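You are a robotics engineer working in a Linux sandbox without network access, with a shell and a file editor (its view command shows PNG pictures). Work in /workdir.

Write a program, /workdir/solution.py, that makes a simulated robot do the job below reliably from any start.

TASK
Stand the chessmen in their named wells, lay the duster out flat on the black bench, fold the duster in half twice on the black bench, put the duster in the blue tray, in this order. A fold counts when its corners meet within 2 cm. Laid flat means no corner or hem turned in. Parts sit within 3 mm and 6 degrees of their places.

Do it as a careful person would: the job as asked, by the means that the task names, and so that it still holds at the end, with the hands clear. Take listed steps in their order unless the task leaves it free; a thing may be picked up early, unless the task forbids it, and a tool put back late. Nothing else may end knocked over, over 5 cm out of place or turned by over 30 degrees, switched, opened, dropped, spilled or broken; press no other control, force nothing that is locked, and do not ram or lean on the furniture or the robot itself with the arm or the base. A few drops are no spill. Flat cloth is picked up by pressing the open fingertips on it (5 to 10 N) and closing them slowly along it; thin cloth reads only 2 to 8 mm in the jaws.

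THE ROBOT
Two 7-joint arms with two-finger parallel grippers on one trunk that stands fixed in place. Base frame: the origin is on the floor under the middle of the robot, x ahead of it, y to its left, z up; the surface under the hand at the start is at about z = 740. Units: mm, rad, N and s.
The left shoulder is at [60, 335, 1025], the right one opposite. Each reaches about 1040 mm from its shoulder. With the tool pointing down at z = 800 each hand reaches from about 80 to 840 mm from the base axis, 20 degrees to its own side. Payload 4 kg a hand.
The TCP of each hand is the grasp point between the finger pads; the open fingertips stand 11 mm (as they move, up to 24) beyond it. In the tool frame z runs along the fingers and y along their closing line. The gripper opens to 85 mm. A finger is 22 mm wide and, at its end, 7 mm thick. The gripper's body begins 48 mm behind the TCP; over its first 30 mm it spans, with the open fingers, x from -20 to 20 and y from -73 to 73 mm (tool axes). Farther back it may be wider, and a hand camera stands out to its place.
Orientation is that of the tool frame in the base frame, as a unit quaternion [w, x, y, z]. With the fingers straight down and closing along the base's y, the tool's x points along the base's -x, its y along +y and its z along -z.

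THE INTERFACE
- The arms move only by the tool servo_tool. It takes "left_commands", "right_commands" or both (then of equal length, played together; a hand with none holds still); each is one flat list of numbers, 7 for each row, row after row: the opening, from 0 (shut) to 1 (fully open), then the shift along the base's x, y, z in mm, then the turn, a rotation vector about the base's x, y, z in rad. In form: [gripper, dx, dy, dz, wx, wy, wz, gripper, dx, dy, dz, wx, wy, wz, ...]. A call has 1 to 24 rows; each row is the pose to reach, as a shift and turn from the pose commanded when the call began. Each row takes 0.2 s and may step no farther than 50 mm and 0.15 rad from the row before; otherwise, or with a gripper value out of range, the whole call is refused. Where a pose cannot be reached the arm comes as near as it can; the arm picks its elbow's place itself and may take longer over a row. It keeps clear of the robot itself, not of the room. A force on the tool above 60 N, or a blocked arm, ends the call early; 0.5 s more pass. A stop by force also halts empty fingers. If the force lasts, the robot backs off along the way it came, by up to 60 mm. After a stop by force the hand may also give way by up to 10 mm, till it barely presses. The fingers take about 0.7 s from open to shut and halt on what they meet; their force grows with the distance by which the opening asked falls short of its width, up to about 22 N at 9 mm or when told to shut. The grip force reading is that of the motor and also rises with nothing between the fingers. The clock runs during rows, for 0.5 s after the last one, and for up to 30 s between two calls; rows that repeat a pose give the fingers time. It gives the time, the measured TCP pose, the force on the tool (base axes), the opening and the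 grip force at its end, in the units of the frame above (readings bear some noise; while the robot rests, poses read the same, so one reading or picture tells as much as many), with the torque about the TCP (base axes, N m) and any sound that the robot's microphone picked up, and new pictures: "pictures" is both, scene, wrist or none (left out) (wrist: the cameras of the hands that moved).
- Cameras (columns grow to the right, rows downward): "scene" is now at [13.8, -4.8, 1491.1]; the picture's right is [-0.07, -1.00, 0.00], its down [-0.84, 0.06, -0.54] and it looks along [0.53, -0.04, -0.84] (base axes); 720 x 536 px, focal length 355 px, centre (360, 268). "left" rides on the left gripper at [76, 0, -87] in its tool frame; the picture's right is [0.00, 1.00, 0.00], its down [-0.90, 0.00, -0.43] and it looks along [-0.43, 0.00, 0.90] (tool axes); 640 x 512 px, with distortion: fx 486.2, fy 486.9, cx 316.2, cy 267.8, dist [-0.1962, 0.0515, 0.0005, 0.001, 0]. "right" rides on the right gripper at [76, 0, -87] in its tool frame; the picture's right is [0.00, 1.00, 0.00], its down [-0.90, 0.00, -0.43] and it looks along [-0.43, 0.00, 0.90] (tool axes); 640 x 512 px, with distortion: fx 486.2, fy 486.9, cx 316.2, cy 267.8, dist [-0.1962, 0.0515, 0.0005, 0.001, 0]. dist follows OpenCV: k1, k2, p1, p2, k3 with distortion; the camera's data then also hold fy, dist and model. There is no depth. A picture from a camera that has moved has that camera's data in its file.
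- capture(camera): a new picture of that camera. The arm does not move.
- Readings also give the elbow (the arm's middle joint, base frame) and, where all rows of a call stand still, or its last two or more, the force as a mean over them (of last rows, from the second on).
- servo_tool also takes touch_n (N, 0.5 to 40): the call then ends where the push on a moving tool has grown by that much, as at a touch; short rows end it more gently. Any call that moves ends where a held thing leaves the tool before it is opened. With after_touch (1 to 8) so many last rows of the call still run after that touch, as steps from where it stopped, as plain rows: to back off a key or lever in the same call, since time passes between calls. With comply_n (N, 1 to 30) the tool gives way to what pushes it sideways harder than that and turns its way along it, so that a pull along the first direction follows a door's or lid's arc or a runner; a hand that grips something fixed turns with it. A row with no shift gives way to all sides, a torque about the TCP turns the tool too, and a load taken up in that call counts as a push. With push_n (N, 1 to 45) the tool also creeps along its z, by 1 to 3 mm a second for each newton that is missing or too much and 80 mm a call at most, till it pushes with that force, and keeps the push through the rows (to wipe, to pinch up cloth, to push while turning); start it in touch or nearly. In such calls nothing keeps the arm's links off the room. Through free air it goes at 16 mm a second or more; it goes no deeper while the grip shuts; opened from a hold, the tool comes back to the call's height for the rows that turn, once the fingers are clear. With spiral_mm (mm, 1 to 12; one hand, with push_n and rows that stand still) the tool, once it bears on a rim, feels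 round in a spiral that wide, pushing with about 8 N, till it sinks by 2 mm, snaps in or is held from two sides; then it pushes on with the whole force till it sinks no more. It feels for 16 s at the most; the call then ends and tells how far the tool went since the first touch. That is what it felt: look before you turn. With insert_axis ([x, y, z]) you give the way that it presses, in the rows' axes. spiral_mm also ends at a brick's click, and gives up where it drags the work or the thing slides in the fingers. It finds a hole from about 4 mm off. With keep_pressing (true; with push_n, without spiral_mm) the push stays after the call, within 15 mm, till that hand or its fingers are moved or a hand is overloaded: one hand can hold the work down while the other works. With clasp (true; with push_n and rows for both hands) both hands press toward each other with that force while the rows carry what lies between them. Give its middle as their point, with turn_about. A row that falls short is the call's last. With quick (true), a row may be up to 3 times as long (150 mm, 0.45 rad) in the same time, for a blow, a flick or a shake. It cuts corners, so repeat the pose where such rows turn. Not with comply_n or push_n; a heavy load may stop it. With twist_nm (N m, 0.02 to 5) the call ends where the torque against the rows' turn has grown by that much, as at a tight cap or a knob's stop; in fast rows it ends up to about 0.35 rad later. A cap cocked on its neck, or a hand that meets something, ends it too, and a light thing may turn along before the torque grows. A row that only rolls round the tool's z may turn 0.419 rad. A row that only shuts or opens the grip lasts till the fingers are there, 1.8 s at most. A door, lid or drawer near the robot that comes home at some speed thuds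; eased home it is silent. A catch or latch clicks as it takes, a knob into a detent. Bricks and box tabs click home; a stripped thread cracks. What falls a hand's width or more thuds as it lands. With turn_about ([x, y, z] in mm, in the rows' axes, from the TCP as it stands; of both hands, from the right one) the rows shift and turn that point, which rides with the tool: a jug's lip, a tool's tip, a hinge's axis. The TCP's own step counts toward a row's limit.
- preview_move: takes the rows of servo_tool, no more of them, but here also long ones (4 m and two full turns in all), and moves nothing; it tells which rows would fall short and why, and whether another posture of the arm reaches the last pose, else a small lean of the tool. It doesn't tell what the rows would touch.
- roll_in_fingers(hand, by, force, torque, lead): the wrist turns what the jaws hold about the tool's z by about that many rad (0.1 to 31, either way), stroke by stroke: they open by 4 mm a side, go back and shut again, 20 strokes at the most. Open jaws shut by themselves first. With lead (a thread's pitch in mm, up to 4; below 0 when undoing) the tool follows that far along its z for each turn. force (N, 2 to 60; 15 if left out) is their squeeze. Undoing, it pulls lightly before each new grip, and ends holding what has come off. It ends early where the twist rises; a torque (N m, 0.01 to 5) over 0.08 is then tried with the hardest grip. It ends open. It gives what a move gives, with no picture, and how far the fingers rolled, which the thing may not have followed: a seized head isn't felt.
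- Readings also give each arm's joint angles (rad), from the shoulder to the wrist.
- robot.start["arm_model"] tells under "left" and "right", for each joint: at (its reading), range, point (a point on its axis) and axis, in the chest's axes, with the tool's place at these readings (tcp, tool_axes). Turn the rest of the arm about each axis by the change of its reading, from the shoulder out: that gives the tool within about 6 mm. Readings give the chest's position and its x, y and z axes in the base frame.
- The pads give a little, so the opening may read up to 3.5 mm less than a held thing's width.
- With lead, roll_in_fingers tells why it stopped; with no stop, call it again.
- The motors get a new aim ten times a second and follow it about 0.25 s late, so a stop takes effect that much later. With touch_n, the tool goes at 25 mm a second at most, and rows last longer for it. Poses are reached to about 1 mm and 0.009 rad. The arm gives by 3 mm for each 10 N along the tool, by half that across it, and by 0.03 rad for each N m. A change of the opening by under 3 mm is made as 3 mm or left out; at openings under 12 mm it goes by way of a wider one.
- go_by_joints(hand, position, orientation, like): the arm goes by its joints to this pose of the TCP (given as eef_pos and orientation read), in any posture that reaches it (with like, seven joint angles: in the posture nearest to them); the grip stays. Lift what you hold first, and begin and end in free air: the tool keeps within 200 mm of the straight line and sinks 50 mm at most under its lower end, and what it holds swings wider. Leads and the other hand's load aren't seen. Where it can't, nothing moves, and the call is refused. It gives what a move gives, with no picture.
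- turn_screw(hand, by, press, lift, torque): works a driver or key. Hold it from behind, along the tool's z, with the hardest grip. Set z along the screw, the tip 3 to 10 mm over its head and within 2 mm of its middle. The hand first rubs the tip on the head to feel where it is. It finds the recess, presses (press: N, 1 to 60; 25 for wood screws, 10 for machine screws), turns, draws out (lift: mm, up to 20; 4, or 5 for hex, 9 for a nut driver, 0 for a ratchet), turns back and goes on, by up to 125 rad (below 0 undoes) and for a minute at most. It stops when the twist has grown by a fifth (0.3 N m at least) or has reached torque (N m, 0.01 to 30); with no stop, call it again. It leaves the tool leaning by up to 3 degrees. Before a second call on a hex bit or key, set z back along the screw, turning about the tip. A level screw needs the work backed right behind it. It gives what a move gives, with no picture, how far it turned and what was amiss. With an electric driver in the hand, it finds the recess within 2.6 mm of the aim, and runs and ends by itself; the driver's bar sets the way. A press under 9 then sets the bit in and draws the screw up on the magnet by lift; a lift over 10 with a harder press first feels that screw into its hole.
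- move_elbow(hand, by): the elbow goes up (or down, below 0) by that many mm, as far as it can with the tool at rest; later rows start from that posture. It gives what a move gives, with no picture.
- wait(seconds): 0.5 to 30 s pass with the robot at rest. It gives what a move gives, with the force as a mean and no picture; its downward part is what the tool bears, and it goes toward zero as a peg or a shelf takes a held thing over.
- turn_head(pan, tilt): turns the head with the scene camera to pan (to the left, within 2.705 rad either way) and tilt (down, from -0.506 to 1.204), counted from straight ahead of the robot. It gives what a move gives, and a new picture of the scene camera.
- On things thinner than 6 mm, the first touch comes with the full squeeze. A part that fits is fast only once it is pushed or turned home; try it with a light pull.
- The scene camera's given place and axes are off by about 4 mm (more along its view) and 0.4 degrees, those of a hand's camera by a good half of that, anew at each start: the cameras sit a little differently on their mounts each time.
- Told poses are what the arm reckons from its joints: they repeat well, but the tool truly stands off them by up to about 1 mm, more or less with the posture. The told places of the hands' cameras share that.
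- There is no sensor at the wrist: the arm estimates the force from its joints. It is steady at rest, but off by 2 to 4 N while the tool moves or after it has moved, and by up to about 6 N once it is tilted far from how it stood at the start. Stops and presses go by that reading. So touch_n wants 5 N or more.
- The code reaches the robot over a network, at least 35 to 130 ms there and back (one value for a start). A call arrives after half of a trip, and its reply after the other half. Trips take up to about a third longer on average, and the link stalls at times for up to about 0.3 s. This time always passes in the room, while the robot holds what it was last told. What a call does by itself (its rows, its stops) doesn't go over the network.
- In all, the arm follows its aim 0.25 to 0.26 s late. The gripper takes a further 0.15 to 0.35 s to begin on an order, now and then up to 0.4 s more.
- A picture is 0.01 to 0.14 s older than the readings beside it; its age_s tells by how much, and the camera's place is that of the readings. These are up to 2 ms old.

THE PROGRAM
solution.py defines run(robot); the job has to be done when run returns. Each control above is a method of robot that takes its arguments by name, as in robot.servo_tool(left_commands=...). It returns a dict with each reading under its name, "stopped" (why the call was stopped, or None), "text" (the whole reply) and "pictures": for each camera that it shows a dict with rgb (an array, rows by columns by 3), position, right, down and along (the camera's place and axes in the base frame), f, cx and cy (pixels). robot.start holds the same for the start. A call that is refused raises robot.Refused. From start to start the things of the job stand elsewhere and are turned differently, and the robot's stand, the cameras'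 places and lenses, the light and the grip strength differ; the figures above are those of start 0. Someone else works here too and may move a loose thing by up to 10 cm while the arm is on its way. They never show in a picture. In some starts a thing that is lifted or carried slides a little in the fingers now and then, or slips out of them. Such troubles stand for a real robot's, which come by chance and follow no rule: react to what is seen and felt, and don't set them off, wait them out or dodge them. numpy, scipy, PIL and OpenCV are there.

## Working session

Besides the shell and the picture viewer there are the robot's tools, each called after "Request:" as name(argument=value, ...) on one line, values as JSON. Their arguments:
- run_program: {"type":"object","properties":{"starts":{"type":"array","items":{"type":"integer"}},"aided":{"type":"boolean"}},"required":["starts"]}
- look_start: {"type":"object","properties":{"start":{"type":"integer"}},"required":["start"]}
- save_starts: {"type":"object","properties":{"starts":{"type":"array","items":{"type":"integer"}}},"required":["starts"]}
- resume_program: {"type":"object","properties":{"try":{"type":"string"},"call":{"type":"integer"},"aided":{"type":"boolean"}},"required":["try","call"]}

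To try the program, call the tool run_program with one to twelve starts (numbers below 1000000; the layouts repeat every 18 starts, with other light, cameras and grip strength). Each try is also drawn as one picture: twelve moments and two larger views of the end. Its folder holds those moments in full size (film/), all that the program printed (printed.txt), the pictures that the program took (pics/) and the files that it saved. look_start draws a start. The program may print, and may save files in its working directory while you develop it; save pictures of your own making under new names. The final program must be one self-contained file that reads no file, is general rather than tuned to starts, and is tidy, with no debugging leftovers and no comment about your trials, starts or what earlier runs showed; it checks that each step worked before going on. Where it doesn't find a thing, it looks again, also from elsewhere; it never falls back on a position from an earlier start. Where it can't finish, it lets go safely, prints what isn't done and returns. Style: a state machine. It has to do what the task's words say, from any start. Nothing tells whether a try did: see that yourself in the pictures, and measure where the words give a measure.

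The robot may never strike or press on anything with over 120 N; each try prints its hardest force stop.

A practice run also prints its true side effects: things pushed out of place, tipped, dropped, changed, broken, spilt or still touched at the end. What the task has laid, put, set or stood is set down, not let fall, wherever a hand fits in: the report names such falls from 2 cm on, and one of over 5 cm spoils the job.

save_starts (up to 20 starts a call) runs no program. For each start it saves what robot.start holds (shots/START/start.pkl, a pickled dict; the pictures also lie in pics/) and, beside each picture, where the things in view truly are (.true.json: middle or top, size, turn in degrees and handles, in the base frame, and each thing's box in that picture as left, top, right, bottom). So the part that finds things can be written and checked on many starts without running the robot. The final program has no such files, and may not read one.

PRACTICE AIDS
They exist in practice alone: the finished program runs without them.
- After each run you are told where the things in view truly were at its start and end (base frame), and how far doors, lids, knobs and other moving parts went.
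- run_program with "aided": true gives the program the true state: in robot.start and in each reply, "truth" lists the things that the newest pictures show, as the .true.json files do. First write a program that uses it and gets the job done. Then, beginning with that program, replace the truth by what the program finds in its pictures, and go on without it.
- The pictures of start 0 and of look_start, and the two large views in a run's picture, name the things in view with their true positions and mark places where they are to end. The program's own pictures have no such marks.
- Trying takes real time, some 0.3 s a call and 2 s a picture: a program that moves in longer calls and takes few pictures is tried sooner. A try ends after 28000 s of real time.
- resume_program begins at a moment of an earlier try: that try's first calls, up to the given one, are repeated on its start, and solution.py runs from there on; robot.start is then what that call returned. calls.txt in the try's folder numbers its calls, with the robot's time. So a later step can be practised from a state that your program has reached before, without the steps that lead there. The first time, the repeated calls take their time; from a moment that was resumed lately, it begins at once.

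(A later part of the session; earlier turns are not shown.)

```bash
cd /workdir && sed -n 1,470p src/m_clothjob.py
```

```text
# ---------------------------------------------------------------- handling the duster

PINCH_PRESS, RELEASE_PRESS = 7.0, 8.5
SCAN_HEIGHT, SCAN_RADIUS = 440.0, 95.0
CAMERA_TILT = 0.445
UPRIGHT = np.zeros(3)
LAYING_LEANS = (0.5, 0.3, 0.1)
NARROW = 26.0  # the least opening that lets the cloth go
HANG = 123.0  # how far the folded duster hangs from the fingertips
ONTO_BENCH = ((220, 158, 0), (205, 132, 0.1), (120, 93, 0.4), (68, 58, 0.7), (28, 28, 0.9), (0, 9, 1),
              (-32, 14, 1), (-46, 50, 1))
INTO_TRAY = ((215, 170, 0), (205, 137, 0), (140, 126, 0.2), (85, 76, 0.5), (28, 35, 0.9), (0, 15, 1),
             (-25, 26, 1), (-40, 59, 1))
TRAY_STANCES = ((0.9, 340), (2.4, 300), (3.9, 340), (5.4, 270))


class Hold:
    """Where and how a hand pinches the duster."""

    def __init__(self, arm, place, body, opening, pleat=None, step=0.0):
        self.arm, self.place, self.opening = arm, np.array(place, float), opening
        self.body = body          # the way from the fingers into the cloth
        self.pleat = body if pleat is None else pleat
        self.yaw = bearing(self.pleat)
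        self.turn = 0.0           # how far the hand turns before it lets go
        self.step = step          # how much higher the inner finger stands, where the outer one is on the bench

    def pose(self, rise=0.0):
        """The hand over the hold; far out it leans, in the way that keeps both fingertips level."""
        for lean in (0, 0.1, -0.1, 0.2, -0.2, 0.3, -0.3):
            frame = turn(at_height(-left_of(self.body) * self.step / self.opening, 0)) @ tool_frame(self.yaw, lean)
            position = at_height(self.place, BENCH_Z + 11 * abs(lean) + self.step)
            position -= fingertip_reach(self.opening) * frame[:, 2]
            if np.linalg.norm(position + 110 * UP - WRIST_TO_TCP * frame[:, 2] - self.arm.shoulder) < 712:
                break
        return position + rise * UP, frame

    def stance(self, rise, lean, ahead=0.0):
        """The hand with its shut fingertips over the hold, or ahead of it, and swung toward the cloth's body."""
        frame = turn(at_height(-lean * left_of(self.body), 0)) @ tool_frame(self.yaw)
        return at_height(self.place + ahead * self.body, BENCH_Z + rise) - fingertip_reach(0) * frame[:, 2], frame

    def giving_way(self, middle):
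        """The shift during the pinch that keeps the inner finger as far from `middle` as it was."""
        if self.step:
            return self.body * self.opening / 2
        toward = unit(middle - self.place)
        room = max(np.linalg.norm(middle - self.place) - 62, 0)
        return toward * min(abs(toward @ left_of(self.pleat)) * self.opening / 2, room)


def fingertip_pose(arm, tip, frame):
    """The shut hand's pose with its fingertips at `tip`, leaning from `frame` only as far as reach demands."""
    axis = np.cross(-UP, at_height(unit(tip[:2] - arm.shoulder[:2]), 0))
    for swing in itertools.chain([0], *((a, -a) for a in np.radians(np.arange(2, 62, 2)))):
        leaning = turn(swing * axis) @ frame
        position = tip - fingertip_reach(0) * leaning[:, 2] + 11 * abs(leaning[2, 0]) * UP
        if 280 < np.linalg.norm(position - WRIST_TO_TCP * leaning[:, 2] - arm.shoulder) < 695:
            break
    return position, leaning


class Carry:
    """One hold, or two (left, right) that are moved like the ends of a bar.

    A station is the bar's middle, the fingertips' height over the bench, the share of the
    bar's swing and of the hands' turns that is done, and the hands' lean.
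    """

    def __init__(self, holds, swing=0.0):
        self.holds, self.swing = holds, swing
        self.arms = [hold.arm for hold in holds]
        self.width = self.planned_width = np.linalg.norm(holds[0].place - holds[-1].place)
        self.cramped = False  # whether the hands have no room to move on as they let go

    @property
    def middle(self):
        return (self.holds[0].place + self.holds[-1].place) / 2

    def bar(self, share=1.0):
        return heading(bearing(self.holds[0].place - self.holds[-1].place) + share * self.swing)

    def end(self, hold):
        return 0 if len(self.holds) == 1 else 1 if hold is self.holds[0] else -1

    def poses(self, hold, stations):
        half = self.end(hold) * self.width / 2
        return [fingertip_pose(hold.arm, at_height(middle + half * self.bar(share), BENCH_Z + rise),
                               turn(lean) @ tool_frame(hold.yaw + share * hold.turn))
                for middle, rise, share, lean in stations]

    def ways(self, stations):
        return {hold.arm: self.poses(hold, stations) for hold in self.holds}

    def spreading(self, hold, frame, forward):
        """Steps (opening, shift) in which a hand's jaws open and move on, so that the cloth stays taut."""
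        if self.cramped:
            return [(opening, np.zeros(3)) for opening in (14, NARROW, NARROW)]
        ways = np.array([forward, self.end(hold) * self.bar()])
        shares = np.abs(ways @ frame[:2, 1])
        steps = [(opening, shares * opening / 2) for opening in np.linspace(14, hold.opening, 4)]
        steps += [(hold.opening, shares * hold.opening / 2 + further) for further in ((7, 2), (14, 4), (21, 6))]
        return [(opening, at_height(gone @ ways, 0)) for opening, gone in steps]

    def follow_hands(self):
        """Takes the holds' places, and the width between them, from where the fingertips are."""
        for hold in self.holds:
            hold.place = hold.arm.fingertips[:2]
        self.width = np.linalg.norm(self.holds[0].place - self.holds[-1].place)

    def rising(self, goal, rise):
        """Stations that lift what is held and bring it over a place."""
        return [(self.middle + gone * (goal - self.middle), 30 + climbed * (rise - 30), gone, UPRIGHT)
                for climbed, gone in ((0.5, 0), (0.8, 0.15), (0.95, 0.4), (1, 0.7), (1, 1))]


def middle_of(places):
    return (places.min(0) + places.max(0)) / 2


def find_front_edge(view):
    """The x of the bench's front edge: its lit top begins behind its shaded face."""
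    plan = Plan((170, -240), (450, 240), 2.0)
    shade = np.log(np.median(plan.of(view, view.rgb[..., 2]), 1) + 5)
    return plan.points[ndimage.gaussian_filter1d(shade, 1.5, order=1).argmax(), 0, 0] + 8


class Handling(Workplace):
    """Ways to look at the duster, to pinch it, to carry it and to let it go."""

    def __init__(self, robot):
        super().__init__(robot)
        self.lane = self.shape = None

    def measure_tray(self, stances):
        """Looks at the tray with the right hand's camera; returns the views that agree on it."""
        arm, views = self.right, []
        for view, _ in self.overviews((480, -250)):
            tray = search_tray(view)
            if tray:
                break
        else:
            raise Setback('the tray is not to be seen')
        self.tray, arm.grip = tray, FULL_OPENING
        for roll, distance in stances:
            yaws = bearing(tray.centre - arm.shoulder[:2]) + roll + np.array([0, 0.3, -0.3, 0.6, -0.6])
            poses = self.look_poses(arm, tray.place((0, 0)), distance, 0.2, yaws, lean=-0.2)
            if poses:
                self.travel(arm, *poses[0][1:])
                view = self.body.look('right')
                seen = PlateView(Tray, view, fingers_in(view, arm))
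                found = seen.fit(search_tray(view) or tray, (14, 7, 4, 2, 1.5), free_height=3)
                flog('tray view',found.pose,found.support,len(seen.which)) #DBG
                if found.support > 0.6:
                    if np.linalg.norm(found.centre - tray.centre) > 20:
                        views = []
                    self.tray = tray = found
                    views.append(seen)
        return views

    def calibrate_on_tray(self):
        """Measures the tray from all round, and with it the right hand camera's mounting."""
        views = self.measure_tray(TRAY_STANCES)
        if len(views) < 3:
            raise Setback('the tray could not be measured')
        self.body.mount_errors['right'], self.tray, _ = calibrate_camera(views, self.tray)
        flog('tray',self.body.mount_errors['right'][:3],np.degrees(self.body.mount_errors['right'][3:])*10,self.tray.pose,'front',self.front) #DBG

    def choose_lane(self):
        """Finds a clear place for the flat duster, with a run-up behind it."""
        front = self.front
        square = Plan((-SIDE / 2, -SIDE / 2), (SIDE / 2 + 1, SIDE / 2 + 1), SIDE / 10).points.reshape(-1, 2)
        run_up = Plan((SIDE / 2, -SIDE / 2), (330, SIDE / 2 + 1), SIDE / 10).points.reshape(-1, 2)
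        best = (np.inf, None)
        for pose in itertools.product(front + np.arange(176, 275, 14), np.arange(-250, 100, 7),
                                      np.radians([-15, -8, 0, 8])):
            lane = Plate(*pose)
            lying, swept = lane.place(square, BENCH_Z), lane.place(run_up, BENCH_Z)
            gaps = [self.tray.distance(lying).min() * 1.5, self.stand.distance(lying).min(),
                    self.stand.distance(swept).min() + 15, (lying[:, 0].min() - front) * 1.5,
                    *(np.linalg.norm(lying[:, :2] - place, axis=1).min() - 30 for place in self.loose_places())]
            if self.leaflet:
                gaps.append(np.linalg.norm(lying[:, None] - self.leaflet.points[:36], axis=2).min() - 40)
            cost = np.sum(np.exp(-np.array(gaps) / 25)) + (abs(pose[1] + 40) + 4 * abs(pose[0] - 470)) / 2000 + abs(pose[2]) / 3
            if cost < best[0]:
                best = (cost, lane)
        self.lane = lane = best[1]
        lane.front, lane.back = (front - lane.centre[0]) - abs(np.tan(lane.yaw)) * SIDE / 2, 330.0
        if self.leaflet:
            local = lane.local(self.leaflet.points)
            lane.back = min([lane.back, *local[np.abs(local[:, 1]) < SIDE / 2 + 15, 0] - 20])
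        flog('lane',lane.pose,np.degrees(lane.yaw),lane.front,lane.back,best[0]) #DBG

    def spot_duster(self):
        """Rough places on the duster, by the head camera."""
        for view, _ in self.overviews((480, -40)):
            for pixels in blobs(yellow_mask(view), 150):
                places = view.on_plane(pixels, BENCH_Z + 10)[:, :2]
                if BENCH_PLAN.holds(places.mean(0)):
                    return places
        raise Setback('the duster is not to be seen')

    def stand_by(self, arm):
        """The pose where a hand waits, clear of the duster and of the other hand's view."""
        position = np.array([450.0, -70.0 + 450.0 * arm.side, 1000.0])
        return position, tool_frame(bearing(arm.shoulder - position), -0.2)

    def scan(self, centre):
        """Looks down on the duster from four places with a hand camera."""
        options = []
        for arm, yaw in itertools.product(self.body.arms, np.arange(24) * np.pi / 12):
            poses = []
            for corner in range(4):
                aside = at_height(SCAN_RADIUS * heading(yaw + np.pi / 4 + corner * np.pi / 2), 0)
                frame = turn(np.cross(UP, aside) / SCAN_HEIGHT) @ tool_frame(yaw + 0.12 * (corner - 1.5), -CAMERA_TILT)
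                eye = at_height(centre + 38 * heading(yaw), BENCH_Z + SCAN_HEIGHT) + aside
                poses.append((eye - frame @ CAMERA_IN_TOOL, frame))
            cost = max(arm.strain(*pose) for pose in poses) + 0.05 * self.effort(arm, *poses[0])
            cost += 0.15 * abs(np.cos(2 * yaw))
            options.append((cost + 10 * (arm.name not in self.body.mount_errors), arm, poses))
        cost, arm, poses = min(options, key=lambda option: option[0])
        other = self.body.other(arm)
        flog('scan by',arm.name,cost) #DBG
        arm.grip = FULL_OPENING
        away = other.path([self.stand_by(other)])
        self.body.play({arm: arm.path([(None, None)] * min(len(away) - 1, 3) + poses[:1]), other: away})
        other.straighten()
        stereo = self.look_from(arm, poses)
        self.shape = Shape(stereo, centre)
        arm.straighten()
        dump(self, centre) #DBG
        if self.lane and any(np.sum(blue_mask(view) & ~grow(silhouette(view, [self.tray.solid]), 10)) > 1200
                             for view in stereo.views):
            flog('TRAY MOVED?') #DBG
            self.measure_tray(TRAY_STANCES[1:2])
            self.choose_lane()
        return self.shape

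    def look_from(self, arm, poses):
        views, hidden = [], []
        for pose in poses:
            if np.linalg.norm(pose[0] - arm.position) > 5:
                arm.move(pose)
            views.append(self.body.look(arm.name))
            hidden.append(fingers_in(views[-1], arm))
        self.last_views=views,hidden #DBG
        return Stereo(views, hidden)

    def examine_at(self, centre):
        """Scans the duster where it should be, and looks for it afresh if it is not there."""
        try:
            if np.linalg.norm(self.scan(centre).centre - centre) > 70:
                self.scan(self.shape.centre)
        except Setback:
            self.scan(middle_of(self.spot_duster()))
        return self.shape

    def hand_risk(self, arm, poses, obstacles):
        """How hard it is for an arm to pass through these poses; infinite if it cannot."""
        rolls = [arm.posture(*pose)[2] for pose in poses]
        strain = max(arm.strain(*pose) for pose in poses)
        if strain > 1.05 or np.abs(np.diff(rolls)).max() > 2:
            return np.inf
        gap = min(hand_clearance(*pose, NARROW, obstacles) for pose in poses)
        return np.inf if gap < 6 else 1.5 * strain ** 2 + 3 / gap

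    def arrange(self, carry, stations, turns):
        """Gives each hand its best yaw and turn (cost, angle) for the stations; tells the cost."""
        obstacles, choices = self.obstacles(), []
        for hold, options in zip(carry.holds, turns):
            choices.append([])
            for hold.yaw in bearing(hold.pleat) + np.array([0, np.pi]):
                if hold.place[0] < self.front + 32 or hand_clearance(*hold.pose(), hold.opening, obstacles) < 7:
                    continue
                for cost, hold.turn in options:
                    poses = [hold.pose(), hold.pose(110), *carry.poses(hold, stations)]
                    cost += self.hand_risk(hold.arm, poses, obstacles)
                    if cost < np.inf:
                        choices[-1].append((cost, hold.yaw, hold.turn, poses))
                        break
        best = (np.inf, ())
        for choice in itertools.product(*choices):
            cost = sum(option[0] for option in choice)
            if len(choice) > 1 and cost < best[0]:
                gap = min(self.body.gap_between(dict(zip(carry.arms, pair)))
                          for pair in zip(choice[0][3], choice[1][3]))
                cost += np.inf if gap < 110 else max(150 - gap, 0) / 30
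            best = min(best, (cost, choice), key=lambda option: option[0])
        for hold, (_, yaw, angle, _) in zip(carry.holds, best[1]):
            hold.yaw, hold.turn = yaw, angle
        return best[0]

    def glide(self, ways, step=30.0):
        """Moves the hands in step through their waypoints (position, frame)."""
        paths = {arm: [(arm.grip, arm.position, arm.frame)] for arm in ways}
        for goals in zip(*ways.values()):
            legs = [(path, goal - path[-1][1], rotvec_of(frame @ path[-1][2].T))
                    for path, (goal, frame) in zip(paths.values(), goals)]
            count = int(np.ceil(max(max(np.linalg.norm(shift) / step, np.linalg.norm(rotvec) / 0.13, 1)
                                    for _, shift, rotvec in legs)))
            for path, shift, rotvec in legs:
                grip, position, frame = path[-1]
                path += [(grip, position + t * shift, turn(t * rotvec) @ frame)
                         for t in np.arange(1, count + 1) / count]
        self.body.play({arm: path[1:] for arm, path in paths.items()}, tolerance=14)

    def press(self, holds, force):
        self.body.servo({h.arm: [[h.arm.grip / FULL_OPENING, 0, 0, 0, 0, 0, 0]] * 8 for h in holds},
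                        push_n=force)

    def hover(self, holds, poses):
        """Brings the open hands to poses over their holds, and makes sure that the duster is still there."""
        for arm in self.body.arms:
            if all(hold.arm is not arm for hold in holds):
                self.travel(arm, *self.stand_by(arm))
        present = {arm: (arm.position, arm.frame) for arm in self.body.arms}
        for hold, pose in sorted(zip(holds, poses), key=lambda pair: -self.body.gap_between({**present, pair[0].arm: pair[1]})):
            hold.arm.grip = hold.opening
            self.travel(hold.arm, *pose)
            if len(holds) > 1:
                hold.arm.raise_elbow()
        view = self.body.look(hold.arm.name)
        if self.shape.has_moved(view, fingers_in(view, hold.arm) | arms_in(view, [self.body.other(hold.arm)])):
            raise Setback('the duster is not where it was')

    def pinch(self, holds, middle, lifts):
        """Presses the open fingertips on the cloth and closes them along it.

        Meanwhile each hand gives way toward `middle`, so that two do not pull at each other.
        """
        for hold in holds:
            hold.arm.grip = hold.opening
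        self.glide({h.arm: [h.pose(35)] for h in holds})
        self.glide({h.arm: [h.pose(6)] for h in holds}, 10)
        self.press(holds, PINCH_PRESS)
        rows = {}
        for hold in holds:
            openings, way = [*np.linspace(hold.opening, 15, 5)[1:], 0, 0, 0], hold.giving_way(middle)
            rows[hold.arm] = [[o / FULL_OPENING, *way * (1 - o / hold.opening), 0, 0, 0, 0] for o in openings]
            hold.arm.grip = 0.0
        self.body.servo(rows, push_n=PINCH_PRESS)
        self.body.servo({h.arm: [[0, 0, 0, rise, 0, 0, 0] for rise in lifts] for h in holds})
        for h in holds: flog('  pinched',h.arm.name,h.place,h.opening,h.arm.opening) #DBG

    def take_up(self, holds, lifts=(6, 14, 22, 30), least=1.55):
        """Pinches at all the holds, deeper in the cloth where the jaws read less than `least`."""
        missing, middle = holds, np.mean([hold.place for hold in holds], 0)
        for _ in range(3):
            self.pinch(missing, middle, lifts)
            missing = [hold for hold in holds if hold.arm.opening < least]
            if not missing:
                return
            for hold in missing:
                hold.place, hold.opening = hold.place + 6 * hold.body, hold.opening + 7
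                hold.arm.set_grip(hold.opening)
        raise Setback('the duster could not be pinched')

    def pick_up(self, carry):
        self.hover(carry.holds, [hold.pose(110) for hold in carry.holds])
        self.take_up(carry.holds)
        carry.follow_hands()

    def lift(self, carry, rising):
        """Goes through the rising stations. Hands that are in each other's way swing side by side lower down."""
        try:
            self.glide(carry.ways(rising), 40)
        except Setback:
            if self.body.readings['stopped']:
                raise
            flog('  SWING FIRST') #DBG
            swinging = [(carry.middle, 180, share, UPRIGHT) for share in (0, 0.25, 0.5, 0.7)]
            self.glide(carry.ways(swinging + rising[-2:]), 40)
        self.check_grip(carry)

    def check_grip(self, carry):
        if min(arm.opening for arm in carry.arms) < 0.9:
            raise Setback('the duster slipped from the fingers')

    def tension(self):
        bar = unit(self.left.position - self.right.position)
        return (self.right.reading('contact_force') - self.left.reading('contact_force')) @ bar / 2

    def stretch(self, carry, widest):
        """Draws the hands apart, step by step, until the cloth between them is just taut."""
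        for _ in range(30):
            apart = self.left.position - self.right.position
            carry.width, tension = np.linalg.norm(apart), self.tension()
            if tension > 3.2 or carry.width > widest:
                break
            self.body.servo({arm: [[0, *3 * arm.side * unit(apart), 0, 0, 0]] for arm in carry.arms})
            self.check_grip(carry)
        flog('  stretched',carry.width,tension,self.left.opening,self.right.opening) #DBG
        carry.width -= max(tension - 2.5, 0)

    def shake(self, carry):
        swing = at_height(45 * left_of(carry.bar()), 0)
        self.body.servo({arm: [[arm.grip / FULL_OPENING, *(k * swing), 0, 0, 0]
                               for k in (1, 1, -1, -1, 1, 1, -1, -1, 0, 0, 0, 0, 0)] for arm in carry.arms}, quick=True)

    def shake_off(self, carry):
        """Frees the duster from open fingers that it has caught on: by shaking it, else by parting the hands."""
        flog('  SHAKE OFF',self.tension()) #DBG
        outward = {arm: at_height(arm.side * carry.bar(), 0) for arm in carry.arms}
        for arm in carry.arms:
            arm.grip = FULL_OPENING
        self.body.servo({arm: [[1, *(-15 * way), 0, 0, 0]] * 4 for arm, way in outward.items()})
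        self.shake(carry)
        self.body.servo({arm: [[1, *(gone * way), 0, 0, 0] for gone in range(4, 61, 4)] for arm, way in outward.items()})

    def unpinch(self, carry, forward):
        """Presses the fingertips down and opens them, which spreads the pleat again."""
        self.press(carry.holds, RELEASE_PRESS)
        rows = {}
        for hold in carry.holds:
            steps = carry.spreading(hold, hold.arm.frame, forward)
            rows[hold.arm] = [[opening / FULL_OPENING, *shift, 0, 0, 0] for opening, shift in steps]
            hold.arm.grip = steps[-1][0]
        self.body.servo(rows, push_n=RELEASE_PRESS)
        self.body.servo({arm: [[arm.grip / FULL_OPENING, 0, 0, rise, 0, 0, 0]
                               for rise in (10, 25, 60, 100, 140)] for arm in carry.arms})
        if len(carry.holds) > 1 and self.tension() > 2.5:
            self.shake_off(carry)

    def fit_in(self, carry, laying, forward):
        """Shifts the stations aside or back, and narrows the hands if need be, till they have room to let go."""
        obstacles = self.obstacles()

        def room(hold, stations):
            poses = carry.poses(hold, stations)
            position, frame = poses[-1]
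            passing = [(0, a + t * (b - a)) for (a, _), (b, _) in zip(poses, poses[1:]) for t in (0.2, 0.4, 0.6, 0.8, 1)]
            passing += [(opening, position + shift) for opening, shift in carry.spreading(hold, frame, forward)]
            return min(hand_clearance(place, frame, opening, obstacles) for opening, place in passing)

        width = carry.width
        most = max(width - carry.planned_width, 80 * (width > 220))
        changes = itertools.product(np.unique(np.minimum((0, 10, 20, 35, 50, 80, 200), most)), (0, 15, 30, 50, 80),
                                    range(-35, 36, 7), (False, True))
        for narrower, short, aside, carry.cramped in sorted(changes, key=lambda change: np.abs(change) @ (5, 1, 1, 160)):
            carry.width, shift = width - narrower, aside * self.lane.axes[:, 1]
            stations = [(middle + shift, *rest) for middle, *rest in laying[:-3]]
            stations += [(middle + shift - short * forward, *rest) for middle, *rest in laying[-3:]]
            if all(room(hold, stations[-4:]) > 7 - 3 * carry.cramped for hold in carry.holds):
                flog('  fit in',f'{aside}/{short}',carry.width,width,carry.cramped) #DBG
                return stations
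        raise Setback('there is no room to lay the duster down')

    def clear_place(self, coming_from):
        """A free place on the bench for the duster in a heap, with a free way to it."""
        places = Plan((self.front + 150, -300), (640, 160), 15.0).points.reshape(-1, 2)
        gaps = [plate.distance(places) for plate in (self.stand, self.tray) if plate]
        for man in self.loose_places():
            gaps.append(np.linalg.norm(places - man, axis=1) - 30)
            gaps.append(np.min([np.linalg.norm(coming_from + t * (places - coming_from) - man, axis=1)
                                for t in (0.25, 0.5, 0.75)], 0) + 60)
        costs = np.sum(np.exp(-np.array(gaps) / 50), 0) + np.linalg.norm(places - (480, -60), axis=1) / 2500
        return places[costs.argmin()]

    def holding(self):
        return [arm for arm in self.body.arms if arm.grip == 0 and arm.opening > 0.9]

    def put_down(self):
        """Lowers the duster onto a free place, if a hand holds it, and opens that hand."""
        holding = self.holding()
        for arm in self.body.arms:
            if arm not in holding and arm.grip == 0:
                arm.set_grip(30)
        if not holding:
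```

```bash
cd /workdir && sed -n 470,886p src/m_clothjob.py
```

```text
        if not holding:
            return
        if len(holding) == 1:
            other = self.body.other(holding[0])
            self.travel(other, *self.stand_by(other))
        middle = np.mean([arm.fingertips for arm in holding], 0)
        goal = self.clear_place(middle[:2])
        high = max(middle[2], BENCH_Z + 260)
        shifts = [(middle[:2], high), (goal + (50, 0), high), (goal - (30, 0), BENCH_Z + 30)]
        self.glide({arm: [fingertip_pose(arm, at_height(arm.fingertips[:2] - middle[:2] + place, height),
                                         tool_frame(swing_and_yaw(arm.frame)[1]))
                          for place, height in shifts] for arm in holding})
        for arm in holding:
            arm.set_grip(30)


class Cloth(Handling):
    """States that lay out, fold and put away the duster."""

    def __init__(self, robot):
        super().__init__(robot)
        self.last_area = 0.0  # how much of the bench the duster covered before it was last spread
        self.released = []    # where the hands let go of it then
        self.idle = 0         # how often in a row it has stayed crumpled, and hardly wider than before
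        self.stalls = 0       # how often in a row it has lain nearly flat, but not quite
        self.near_misses = 0  # how often in all no more than a trifle was amiss with it then
        self.creases = []     # for each fold made so far, the side of the duster that its crease is on
        self.undone = []      # the same for folds that were just given up
        self.scoops = 0       # how often the folded duster has been scooped up and laid down again
        self.folded = False   # whether it has been seen to lie squared up on the bench
        self.expected = None  # where the duster should be

    def find_duster(self):
        """Looks where the duster and the things around it are, and chooses a place to lay it out."""
        self.heap = None
        if self.failures or self.loose_places():
            self.survey_bench()
        self.measure_tray(TRAY_STANCES[1:2])
        self.choose_lane()
        self.expected = middle_of(self.spot_duster())
        return self.examine

    def examine(self):
        """Scans the duster and decides on the next step. Ends the work if it lies folded in the tray."""
        shape, folds = self.examine_at(self.expected), len(self.creases)
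        overhangs, untidiness = shape.outline[:, 0].min() < self.front - 4, shape.untidiness(self.creases)
        if untidiness > self.bearable() or overhangs or self.failures > 3 or self.scoops > 6:
            self.near_misses += folds == 0 and untidiness < 1.5
            self.undone, self.creases, self.scoops, self.folded = self.creases, [], 0, False
            return self.move_duster if self.tray.distance(shape.centre) < 0 else self.spread
        if folds == 2 and untidiness <= 1 and (self.scoops or shape.relief(self.creases)[0] < 7.4):
            self.folded = True
        if not self.folded:
            return (self.first_fold, self.second_fold, self.square_up)[folds]
        self.measure_tray(TRAY_STANCES[1:2])
        flog('  tray margin',self.tray.distance(shape.outline).max()) #DBG
        return None if untidiness <= 1 and self.tray.distance(shape.outline).max() < -4 else self.put_in_tray

    def bearable(self):
        """The most untidiness with which the work goes on. Hanging does not mend a flat duster's corner that
        curls up a little; laying it once more may mend a twice folded one."""
        flat, twice_folded = 1 + 0.05 * min(self.near_misses, 5), 1.7 if self.scoops < 2 + 3 * self.folded else 1
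        return (flat, 1, twice_folded)[len(self.creases)]

    def laid(self, place):
        """Notes that a step went through, and goes on to look at its result."""
        self.expected, self.failures = place, 0
        return self.examine

    def move_duster(self):
        """Lifts the duster by any place that the fingers can get at, and lays it on a free place."""
        shape, obstacles, options = self.shape, self.obstacles(), []
        depth = ndimage.distance_transform_edt(shape.mask)[::12, ::12]
        places = shape.plan.points[::12, ::12][depth > min(25, 0.7 * depth.max())]
        for place, arm in itertools.product(places, self.body.arms):
            cost = shape.height_at(place) / 15 + np.linalg.norm(place - shape.centre) / 30
            for way in heading(bearing(place - arm.shoulder[:2]) + np.arange(1, 5) * np.pi / 4).T:
                hold = Hold(arm, place, way, 56)
                gap = hand_clearance(*hold.pose(), hold.opening, obstacles)
                if gap > 9:
                    options.append((cost + 60 / gap + 3 * arm.strain(*hold.pose()), hold))
        for _, hold in sorted(options, key=lambda option: option[0] + self.whim()):
            carry, goal = Carry([hold]), self.clear_place(hold.place)
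            stations = [(place, rise, 1, UPRIGHT) for place, rise in (
                (hold.place, 180), (hold.place, 350), (goal + (70, 0), 350), (goal + (40, 0), 190), (goal - (45, 0), 18))]
            if self.arrange(carry, stations, [[(abs(angle), angle) for angle in (0, 0.8, -0.8)]]) < np.inf:
                self.pick_up(carry)
                self.glide(carry.ways(stations), 30)
                self.unpinch(carry, heading(np.pi))
                return self.laid(goal)
        raise Setback('the duster is out of reach')

    @staticmethod
    def hold_at(arm, spot, hem=None):
        """A pinch near a spot. Its pleat runs along the `hem` that the hands share, else into the cloth."""
        if hem is None:
            inset, opening = (40, 56) if spot.is_tip else (16, 46)
            return Hold(arm, spot.place + inset * spot.inward, spot.inward, opening)
        across = left_of(hem) * np.sign(left_of(hem) @ spot.inward)
        return Hold(arm, spot.place + 37 * across + 16 * spot.is_tip * hem, spot.inward, 48, hem)

    def pair_cost(self, a, b, corners):
        """Low for two spots, `b` counter-clockwise from `a`, that are likely to lie on one hem."""
        shape, length, along = self.shape, np.linalg.norm(b.place - a.place), unit(b.place - a.place)
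        if length < 120:
            return np.inf
        cost = sum(min(spot.doubt, 3.5 + 0.3 * spot.doubt) for spot in (a, b))
        if self.stalls % 3 == 2 and a.is_tip and b.is_tip:
            cost *= -0.5  # a corner that hanging does not mend is pressed flat by being held
        if shape.joined(a, b):
            cost += (2 + 2 * (shape.area > 0.85 * SIDE ** 2)) * (2 - a.is_tip - b.is_tip) - length / 45
        elif a.is_tip and b.is_tip and not shape.joined(b, a):
            facing = min(a.inward @ along, -b.inward @ along)
            cost += 4 - min(length, SIDE) / 70 + 20 * max(facing - 0.8, 0) + 8 * (length > SIDE + 12)
        elif not (a.is_tip or b.is_tip) and any(shape.joined(a, c) and shape.joined(c, b) for c in corners):
            cost += 10 - length / 70
        else:
            return np.inf
        if shape.area > 0.7 * SIDE ** 2:
            as_before = abs(along @ self.lane.axes[:, 1]) > 0.7 and shape.area < self.last_area + 0.02 * SIDE ** 2
            cost += shape.folds_facing(along) / 40 + 6 * as_before
        elif all(any(np.linalg.norm(spot.place - place) < 75 for place in self.released) for spot in (a, b)):
            cost += 5
        return cost

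    def laying(self, trail, length):
        """Stations that drag the hanging duster down onto the lane, or in over the bench's front edge."""
        lane = self.lane
        if trail > 0:
            end = max(min(SIDE / 2 + 18, lane.back - 110) - length, lane.front + 95)
            start = min(end + length + 145, lane.back)
            profile = [(start, length + 45), (start - 10, length - 10), (start - 110, length - 75),
                       (end + 80, 45), (end - 12, 26), (end, 7)]
        else:
            edge = lane.front
            end = np.clip(edge + length + 25, SIDE / 2 - 62, max(650 - lane.centre[0], SIDE / 2 - 62))
            profile = [(edge - 35, length + 45), (edge - 35, 100), (edge + 30, 45), (end - 50, 28),
                       (end + 12, 26), (end, 7)]
        return [(lane.place((along, 0), BENCH_Z)[:2], rise, 1, UPRIGHT) for along, rise in profile]

    def plan_spread(self, spots, arms, trail=None):
        """Cost, carry and stations for hanging the duster by one or two spots and laying it out."""
        a, b = spots[0], spots[-1]
        hems = [a.hems[1], b.hems[0]] if self.shape.joined(a, b) else [None, None]
        holds = sorted(map(self.hold_at, arms, spots, hems), key=lambda hold: -hold.arm.side)
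        carry, (forward, across) = Carry(holds), self.lane.axes.T
        if 0 < carry.width < 135:
            return (np.inf,)
        if len(holds) > 1:
            carry.swing = wrap(bearing(across) - bearing(carry.bar(0)))
            ahead = -left_of(carry.bar(0))
            sides = [hold.body @ ahead for hold in holds]
            trail = np.sign(sum(sides) + 0.004 * (self.shape.centre - carry.middle) @ ahead)
            tips = {arm: spot.is_tip for arm, spot in zip(arms, spots)}
            goals = [forward * (np.sign(side) if abs(side) > 0.3 else trail) - across * hold.arm.side * tips[hold.arm]
                     for hold, side in zip(holds, sides)]
            angles = [carry.swing if hems[0] is not None else wrap(bearing(goal) - hold.yaw)
                      for goal, hold in zip(goals, holds)]
        else:
            angles = [wrap(bearing(forward * trail) - holds[0].yaw)]
        turns = [[(2 * abs(angle) * (1 - share), angle * share) for share in (1, 0.75, 0.5, 0.25)] for angle in angles]
        by_corners = len(spots) > 1 and all(spot.is_tip and spot.doubt < 6 for spot in spots)
        length = 255 if by_corners else 310 if len(spots) > 1 else 350
        rising = carry.rising(self.lane.place((120 if trail > 0 else -100, 0), BENCH_Z)[:2], length + 70)
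        laying = self.laying(trail, length)
        run_up = np.linalg.norm(laying[0][0] - laying[-1][0])
        cost = self.arrange(carry, rising + laying, turns) + (trail > 0) * (0.8 + max(length + 85 - run_up, 0) / 25)
        return cost, carry, rising, laying

    def best_spread(self):
        tips, best = self.shape.tips()[:7], (np.inf,)
        for tip in tips:
            tip.doubt += 20 * any((tip.place - self.shape.centre) @ side > 0 for side in self.undone)
        corners = [tip for tip in tips if tip.doubt < 4]
        options = [(14 + min(tip.doubt, 3.5 + 0.3 * tip.doubt) + 15 * max(self.shape.area / SIDE ** 2 - 0.45, 0) - 1.5 * trail,
                    [tip], [arm], trail) for tip in tips[:4] for arm in self.body.arms for trail in (-1, 1)]
        for a, b in itertools.permutations(tips + self.shape.hems(), 2):
            cost = self.pair_cost(a, b, corners)
            options += [(cost, [a, b], arms, None) for arms in (self.body.arms, self.body.arms[::-1])
                        if cost < np.inf and arms[0].side * unit(a.place - b.place) @ self.lane.axes[:, 1] > -0.45]
        options = [(cost + self.whim(max(self.idle - 2, 0)), *option) for cost, *option in options]
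        for count, (cost, *option) in enumerate(sorted(options, key=lambda option: option[0])):
            if cost + 1 >= best[0]:
                break
            if count > 60 and len(option[0]) > 1 and not all(spot.is_tip for spot in option[0]) and count % 5:
                continue
            extra, *plan = self.plan_spread(*option)
            if cost + extra < best[0]:
                best = (cost + extra, *plan)
                self.note=''.join('c' if p.is_tip else 'h' for p in option[0])+('-' if plan[2][0][0][0]<plan[2][-1][0][0] else '+'); self.note=self.note.upper() if self.shape.joined(option[0][0],option[0][-1]) else self.note; said=(cost,extra,self.note,*[(p.place.round().tolist(),round(p.doubt,1)) for p in option[0]]) #DBG
        if best[0] < np.inf: flog(' spread',*said) #DBG
        return best[1:]

    def spread(self):
        """Hangs the duster by the best spots that show, and drags it out over the lane."""
        area = self.shape.area
        self.stalls = self.stalls + 1 if area > 0.97 * SIDE ** 2 else 0
        self.idle = self.idle + 1 if area < min(self.last_area + 0.1 * SIDE ** 2, 0.7 * SIDE ** 2) else 0
        plan, self.last_area = self.best_spread(), area
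        if not plan:
            return self.move_duster
        carry, rising, laying = plan
        self.pick_up(carry)
        self.lift(carry, rising)
        if len(carry.holds) > 1:
            self.stretch(carry, 300)
            self.glide(carry.ways(rising[-1:]))
        self.shake(carry)
        forward = unit(laying[-1][0] - laying[0][0])
        laying = self.fit_in(carry, laying, forward)
        self.glide(carry.ways(laying), 28)
        self.unpinch(carry, forward)
        self.released = [arm.position[:2] for arm in carry.arms]
        return self.laid(laying[-1][0] - 110 * forward)

    def crowding(self, middle, travel, half):
        """High if a cloth of these half sizes, lying here, would be near the stand, the tray or the edge."""
        points = Plate(*middle, bearing(travel)).place(edge_model(np.array(half), 0)[0], BENCH_Z)
        gaps = [self.tray.distance(points).min(), self.stand.distance(points).min(), points[:, 0].min() - self.front]
        return 8 * np.sum(np.exp(-np.array(gaps) / 14))

    def plan_hanging(self, holds, end, travel, lean, profile):
        """Cost, carry and stations for hanging the duster by a crease and laying it down behind the hands.

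        The profile tells how far before their end and how high the fingertips pass, and with what share of the
        lean. Its last two stations come after the fingers have opened.
        """
        carry, axis = Carry([copy.copy(hold) for hold in holds]), at_height(lean * left_of(travel), 0)
        carry.swing = wrap(bearing(left_of(travel)) - bearing(holds[0].pleat), np.pi)
        stations = [(end - back * travel, rise, 1, share * axis) for back, rise, share in profile]
        laying, leaving = stations[:-2], stations[-2:]
        start, top, _, first_lean = laying[0]
        rising = [(carry.middle, 70, 0, UPRIGHT), (carry.middle, top, 0, UPRIGHT)]
        rising += [(carry.middle + gone * (start - carry.middle), top, gone, gone * first_lean) for gone in (0.25, 0.5, 0.75, 1)]
        cost = self.arrange(carry, rising + laying + leaving, [[(0, carry.swing)]] * 2)
        if cost < np.inf:
            twist = max(abs(frame[2, 0]) for hold in carry.holds for _, frame in carry.poses(hold, laying))
            cost += 0.5 * abs(carry.swing) + 2 * (0.5 - lean) + 14 * max(twist - 0.2, 0)
        return cost, carry, rising, laying, leaving

    def best_hanging(self, options):
        """The way of travel and the plan that cost least; an option is a cost and plan_hanging's arguments."""
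        best = (np.inf,)
        for extra, *option in sorted(options, key=lambda option: option[0]):
            if extra + 0.5 < best[0]:
                cost, *plan = self.plan_hanging(*option)
                cost += extra + self.whim()
                if cost < best[0]:
                    best = (cost, option[2], *plan)
                    said=(cost,extra,len(option[0]),option[1],round(np.degrees(bearing(option[2]))),option[3],round(np.degrees(plan[0].swing))) #DBG
        if best[0] == np.inf:
            raise Setback('the hands cannot take the duster where it lies')
        flog(' hang',*said) #DBG
        return best[1:]

    def hang_and_lay(self, carry, rising, laying, leaving, opening):
        """Lifts the held crease, lays the duster down behind it, and slips the fingers off forward."""
        self.glide(carry.ways(rising), 25)
        SNAP(self,'hang') #DBG
        self.check_grip(carry)
        self.glide(carry.ways(laying), 20)
        SNAP(self,'laid') #DBG
        for arm in carry.arms:
            arm.grip = opening
        self.body.servo({arm: [[opening / FULL_OPENING, 0, 0, 0, 0, 0, 0]] * 2 for arm in carry.arms})
        self.glide(carry.ways(leaving), 14)
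        with contextlib.suppress(Setback):
            self.glide(carry.ways([(leaving[-1][0], 170, 1, UPRIGHT)]), 40)

    def fold_places(self, ways, shifts, leans, half):
        """Cost, hands' end, way of travel and lean for laying the folded duster, of these half sizes, near the lane."""
        for (extra, angle), shift, lean in itertools.product(ways, shifts, leans):
            travel = heading(np.radians(angle))
            goal = self.lane.centre + shift[0] * travel + shift[1] * left_of(travel)
            extra += self.crowding(goal, travel, half) + self.crowding(goal - 90 * travel, travel, half) / 2
            yield extra + np.linalg.norm(goal - (490, -20)) / 150, goal + (HANG - SIDE / 4) * travel, travel, lean

    def side_middles(self):
        corners = self.shape.corners()
        return (corners + np.roll(corners, -1, 0)) / 2

    def first_fold(self):
        """Pinches the middles of two opposite hems, lifts them, and lays the two halves down together."""
        middles, options = self.side_middles(), []
        ways = [(0, -90), (0, 90), (0.5, -105), (0.5, 75), (0.5, -75), (0.5, 105)]
        shifts, places = list(itertools.product((0, 28, 55), (0, 35, -35))), []
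        for extra, end, travel, lean in self.fold_places(ways, shifts, LAYING_LEANS, (SIDE / 4, SIDE / 2)):
            room = self.arch_holds(end + 23 * travel, end - HANG * travel)[1]
            places.append((extra + max(35 - room, 0) ** 2 / 100, end, travel, lean))
        for ends in zip(middles, np.roll(middles, 2, 0)):
            if unit(ends[0] - ends[1])[1] > -0.3:
                holds = [Hold(arm, end + 17 * unit(other - end), unit(other - end), 44)
                         for arm, end, other in zip(self.body.arms, ends, ends[::-1])]
                options += [(extra, holds, *place, ONTO_BENCH) for extra, *place in places]
        travel, carry, rising, laying, leaving = self.best_hanging(options)
        self.pick_up(carry)
        self.hang_and_lay(carry, rising, laying, leaving, 16)
        self.creases, self.released = [travel], []
        return self.laid(laying[-1][0] - 50 * travel)

    def arch_holds(self, crease, hems):
        """The lifting and the catching hold, by the middles of the crease and of the open hems, and the room they have."""
        along, obstacles = unit(hems - crease), self.obstacles()
        arm = self.left if along[1] < 0 else self.right
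        lifting, catching = Hold(arm, crease + 8 * along, along, 54), Hold(self.body.other(arm), hems - 21 * along, -along, 60)
        poses = lifting.stance(0, 0), lifting.stance(56, 0.3), catching.stance(9, 0.3)
        return [lifting, catching], min(hand_clearance(*pose, 60, obstacles) for pose in poses)

    def over_front_edge(self):
        """Cost, hands' end, way of travel, lean and profile for drawing the twice folded duster in over the
        bench's front edge, which strokes the hanging corners back. The crease is left standing up a little,
        for the fingers to scoop it up later."""
        ways, shifts = [(0, 0), (0.7, -12), (0.7, 12)], list(itertools.product((0, -50), (0, 50, 100)))
        for extra, end, travel, lean in self.fold_places(ways, shifts, (0.2, 0), (SIDE / 4, SIDE / 4)):
            edge = (end[0] - self.front + 75 * abs(travel[1])) / travel[0]
            yield extra, end, travel, lean, [(edge + 35, HANG + 50, 0.6), (edge + 35, 75, 0.6), (edge - 30, 48, 0.7),
                                             (28, 30, 0.9), (0, 11, 1), (-20, 22, 1), (-36, 55, 1)]

    def second_fold(self):
        """Takes the folded duster by the middles of its crease and of its open hems, and lays the halves together."""
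        middles = self.side_middles()
        k = np.argmax(middles @ self.creases[0])
        holds, room = self.arch_holds(middles[k], middles[k - 2])
        if room < 7:
            raise Setback('the hands have no room for the second fold')
        order = holds[0].arm.side
        travel, carry, rising, laying, leaving = self.best_hanging(
            [(extra, holds[::order], *way) for extra, *way in self.over_front_edge()])
        self.take_both_layers(carry, *carry.holds[::order])
        self.hang_and_lay(carry, rising[1:], laying, leaving, 24)
        self.creases = [heading(bearing(self.creases[0]) + carry.swing), travel]
        return self.laid(laying[-1][0] - 50 * travel)

    def arch_depth(self, hold):
        """How much farther back the hems appear between a hand's open fingers than beside them."""
        view, grid = self.body.look(hold.arm.name), Plan((-50, -70), (60, 71), 2.5)
        yellow = view.sample(yellow_mask(view), Plate(*hold.place, bearing(hold.body)).place(grid.points, BENCH_Z))
        hem = grid.cell * np.sum(np.cumsum(yellow, 0) < 0.5, 0)
        return hem[20:-20].max() - (hem[:13].min() + hem[-13:].min()) / 2

    def catch_arch(self, hold, least_depth):
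        """Shuts the fingers on the arch if it is there, lower down if it is low. Tells whether they have both layers."""
        self.glide({hold.arm: [hold.stance(18, 0.3)]}, 6)
        SNAP(self,'arch',hold.arm) #DBG
        depth = self.arch_depth(hold)
        flog('  arch',least_depth,depth) #DBG
        if depth < least_depth:
            return False
        if depth < 26:
            self.glide({hold.arm: [hold.stance(12, 0.3)]}, 6)
        hold.arm.set_grip(14, 4)
        hold.arm.set_grip(0)
        SNAP(self,'caught',hold.arm) #DBG
        if hold.arm.opening < 3.0:
            hold.arm.set_grip(hold.opening)
        return hold.arm.grip == 0

    def take_both_layers(self, carry, lifting, catching):
        """A pinch at the open hems would take the upper layer only. So one hand pinches the crease and lifts,
        till both layers rise in an arch between the other hand's open fingers, which then shut on it."""
        self.hover([lifting, catching], [lifting.pose(110), catching.stance(110, 0.3)])
        self.take_up([lifting], lifts=(3, 6), least=2.05)
        for rise, ahead, least_depth in ((54, 7, 18), (66, 12, 18), (78, 18, 26)):
            self.glide({catching.arm: [catching.stance(9, 0.3)]}, 20)
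            self.glide({lifting.arm: [lifting.stance(rise, 0.3, ahead)]}, 6)
            if self.catch_arch(catching, least_depth):
                break
        else:
            self.glide({lifting.arm: [lifting.stance(8, 0)]}, 10)
            lifting.arm.set_grip(lifting.opening, 4)
            raise Setback('the arch could not be gripped')
        self.glide({hold.arm: [hold.stance(90, 0, 6)] for hold in carry.holds}, 12)
        self.stretch(carry, carry.width + 4)
        carry.width -= 2

    def scoop_holds(self):
        """For each hand a hold on the second crease, a little toward the open hems, and how far to the left
        of the crease's middle it is. After a failure the fingers take a deeper bite."""
        corners = self.shape.corners()
        sides = np.roll(corners, -1, 0) - corners
        k = np.argmin([left_of(unit(side)) @ self.creases[1] for side in sides])
        along = unit(sides[k])
        inward, offset = left_of(along), -22 * np.sign(along @ self.creases[0])
        opening = 34 + 10 * min(self.failures, 2)
        place = corners[k] + sides[k] / 2 + (opening / 2 - 10) * inward + offset * along
        return [Hold(arm, place, inward, opening, along, step=2.5) for arm in self.body.arms], offset

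    def scoop_and_lay(self, options):
        """Scoops up the second crease, lets the layers hang even, and lays them down in the best of these ways."""
        travel, carry, rising, laying, leaving = self.best_hanging(options)
        hold = carry.holds[0]
        self.hover([hold], [hold.pose(110)])
        self.pinch([hold], hold.place, lifts=(4, 8))
        SNAP(self,'scooped',hold.arm) #DBG
        if hold.arm.opening < 2.3:
            hold.arm.set_grip(24)
            raise Setback('the fingers did not get all the layers')
        carry.follow_hands()
        self.hang_and_lay(carry, rising, laying, leaving, 24)
        self.creases, self.scoops = [heading(bearing(side) + carry.swing) for side in self.creases], self.scoops + 1
        return self.laid(laying[-1][0] - 55 * travel)

    def square_up(self):
        """Lays the folded duster on the bench once more, which brings its corners closer together."""
        holds, offset = self.scoop_holds()
        return self.scoop_and_lay([(extra + (hold.arm is self.left), [hold], end + offset * left_of(travel), travel, *way)
                                   for extra, end, travel, *way in self.over_front_edge() for hold in holds])

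    def put_in_tray(self):
        """Draws the folded duster in over the tray's rim."""
        (holds, offset), options = self.scoop_holds(), []
        square = self.tray.yaw + np.pi / 2 * round((bearing(-holds[0].body) - self.tray.yaw) / (np.pi / 2))
        for hold, slant, lean in itertools.product(holds, (0, -0.12), LAYING_LEANS):
            travel = heading(square + slant)
            options.append((2 * (hold.arm is self.left) + 4 * abs(slant), [hold],
                            self.tray.centre + 55 * travel + offset * left_of(travel), travel, lean, INTO_TRAY))
        return self.scoop_and_lay(options)
```

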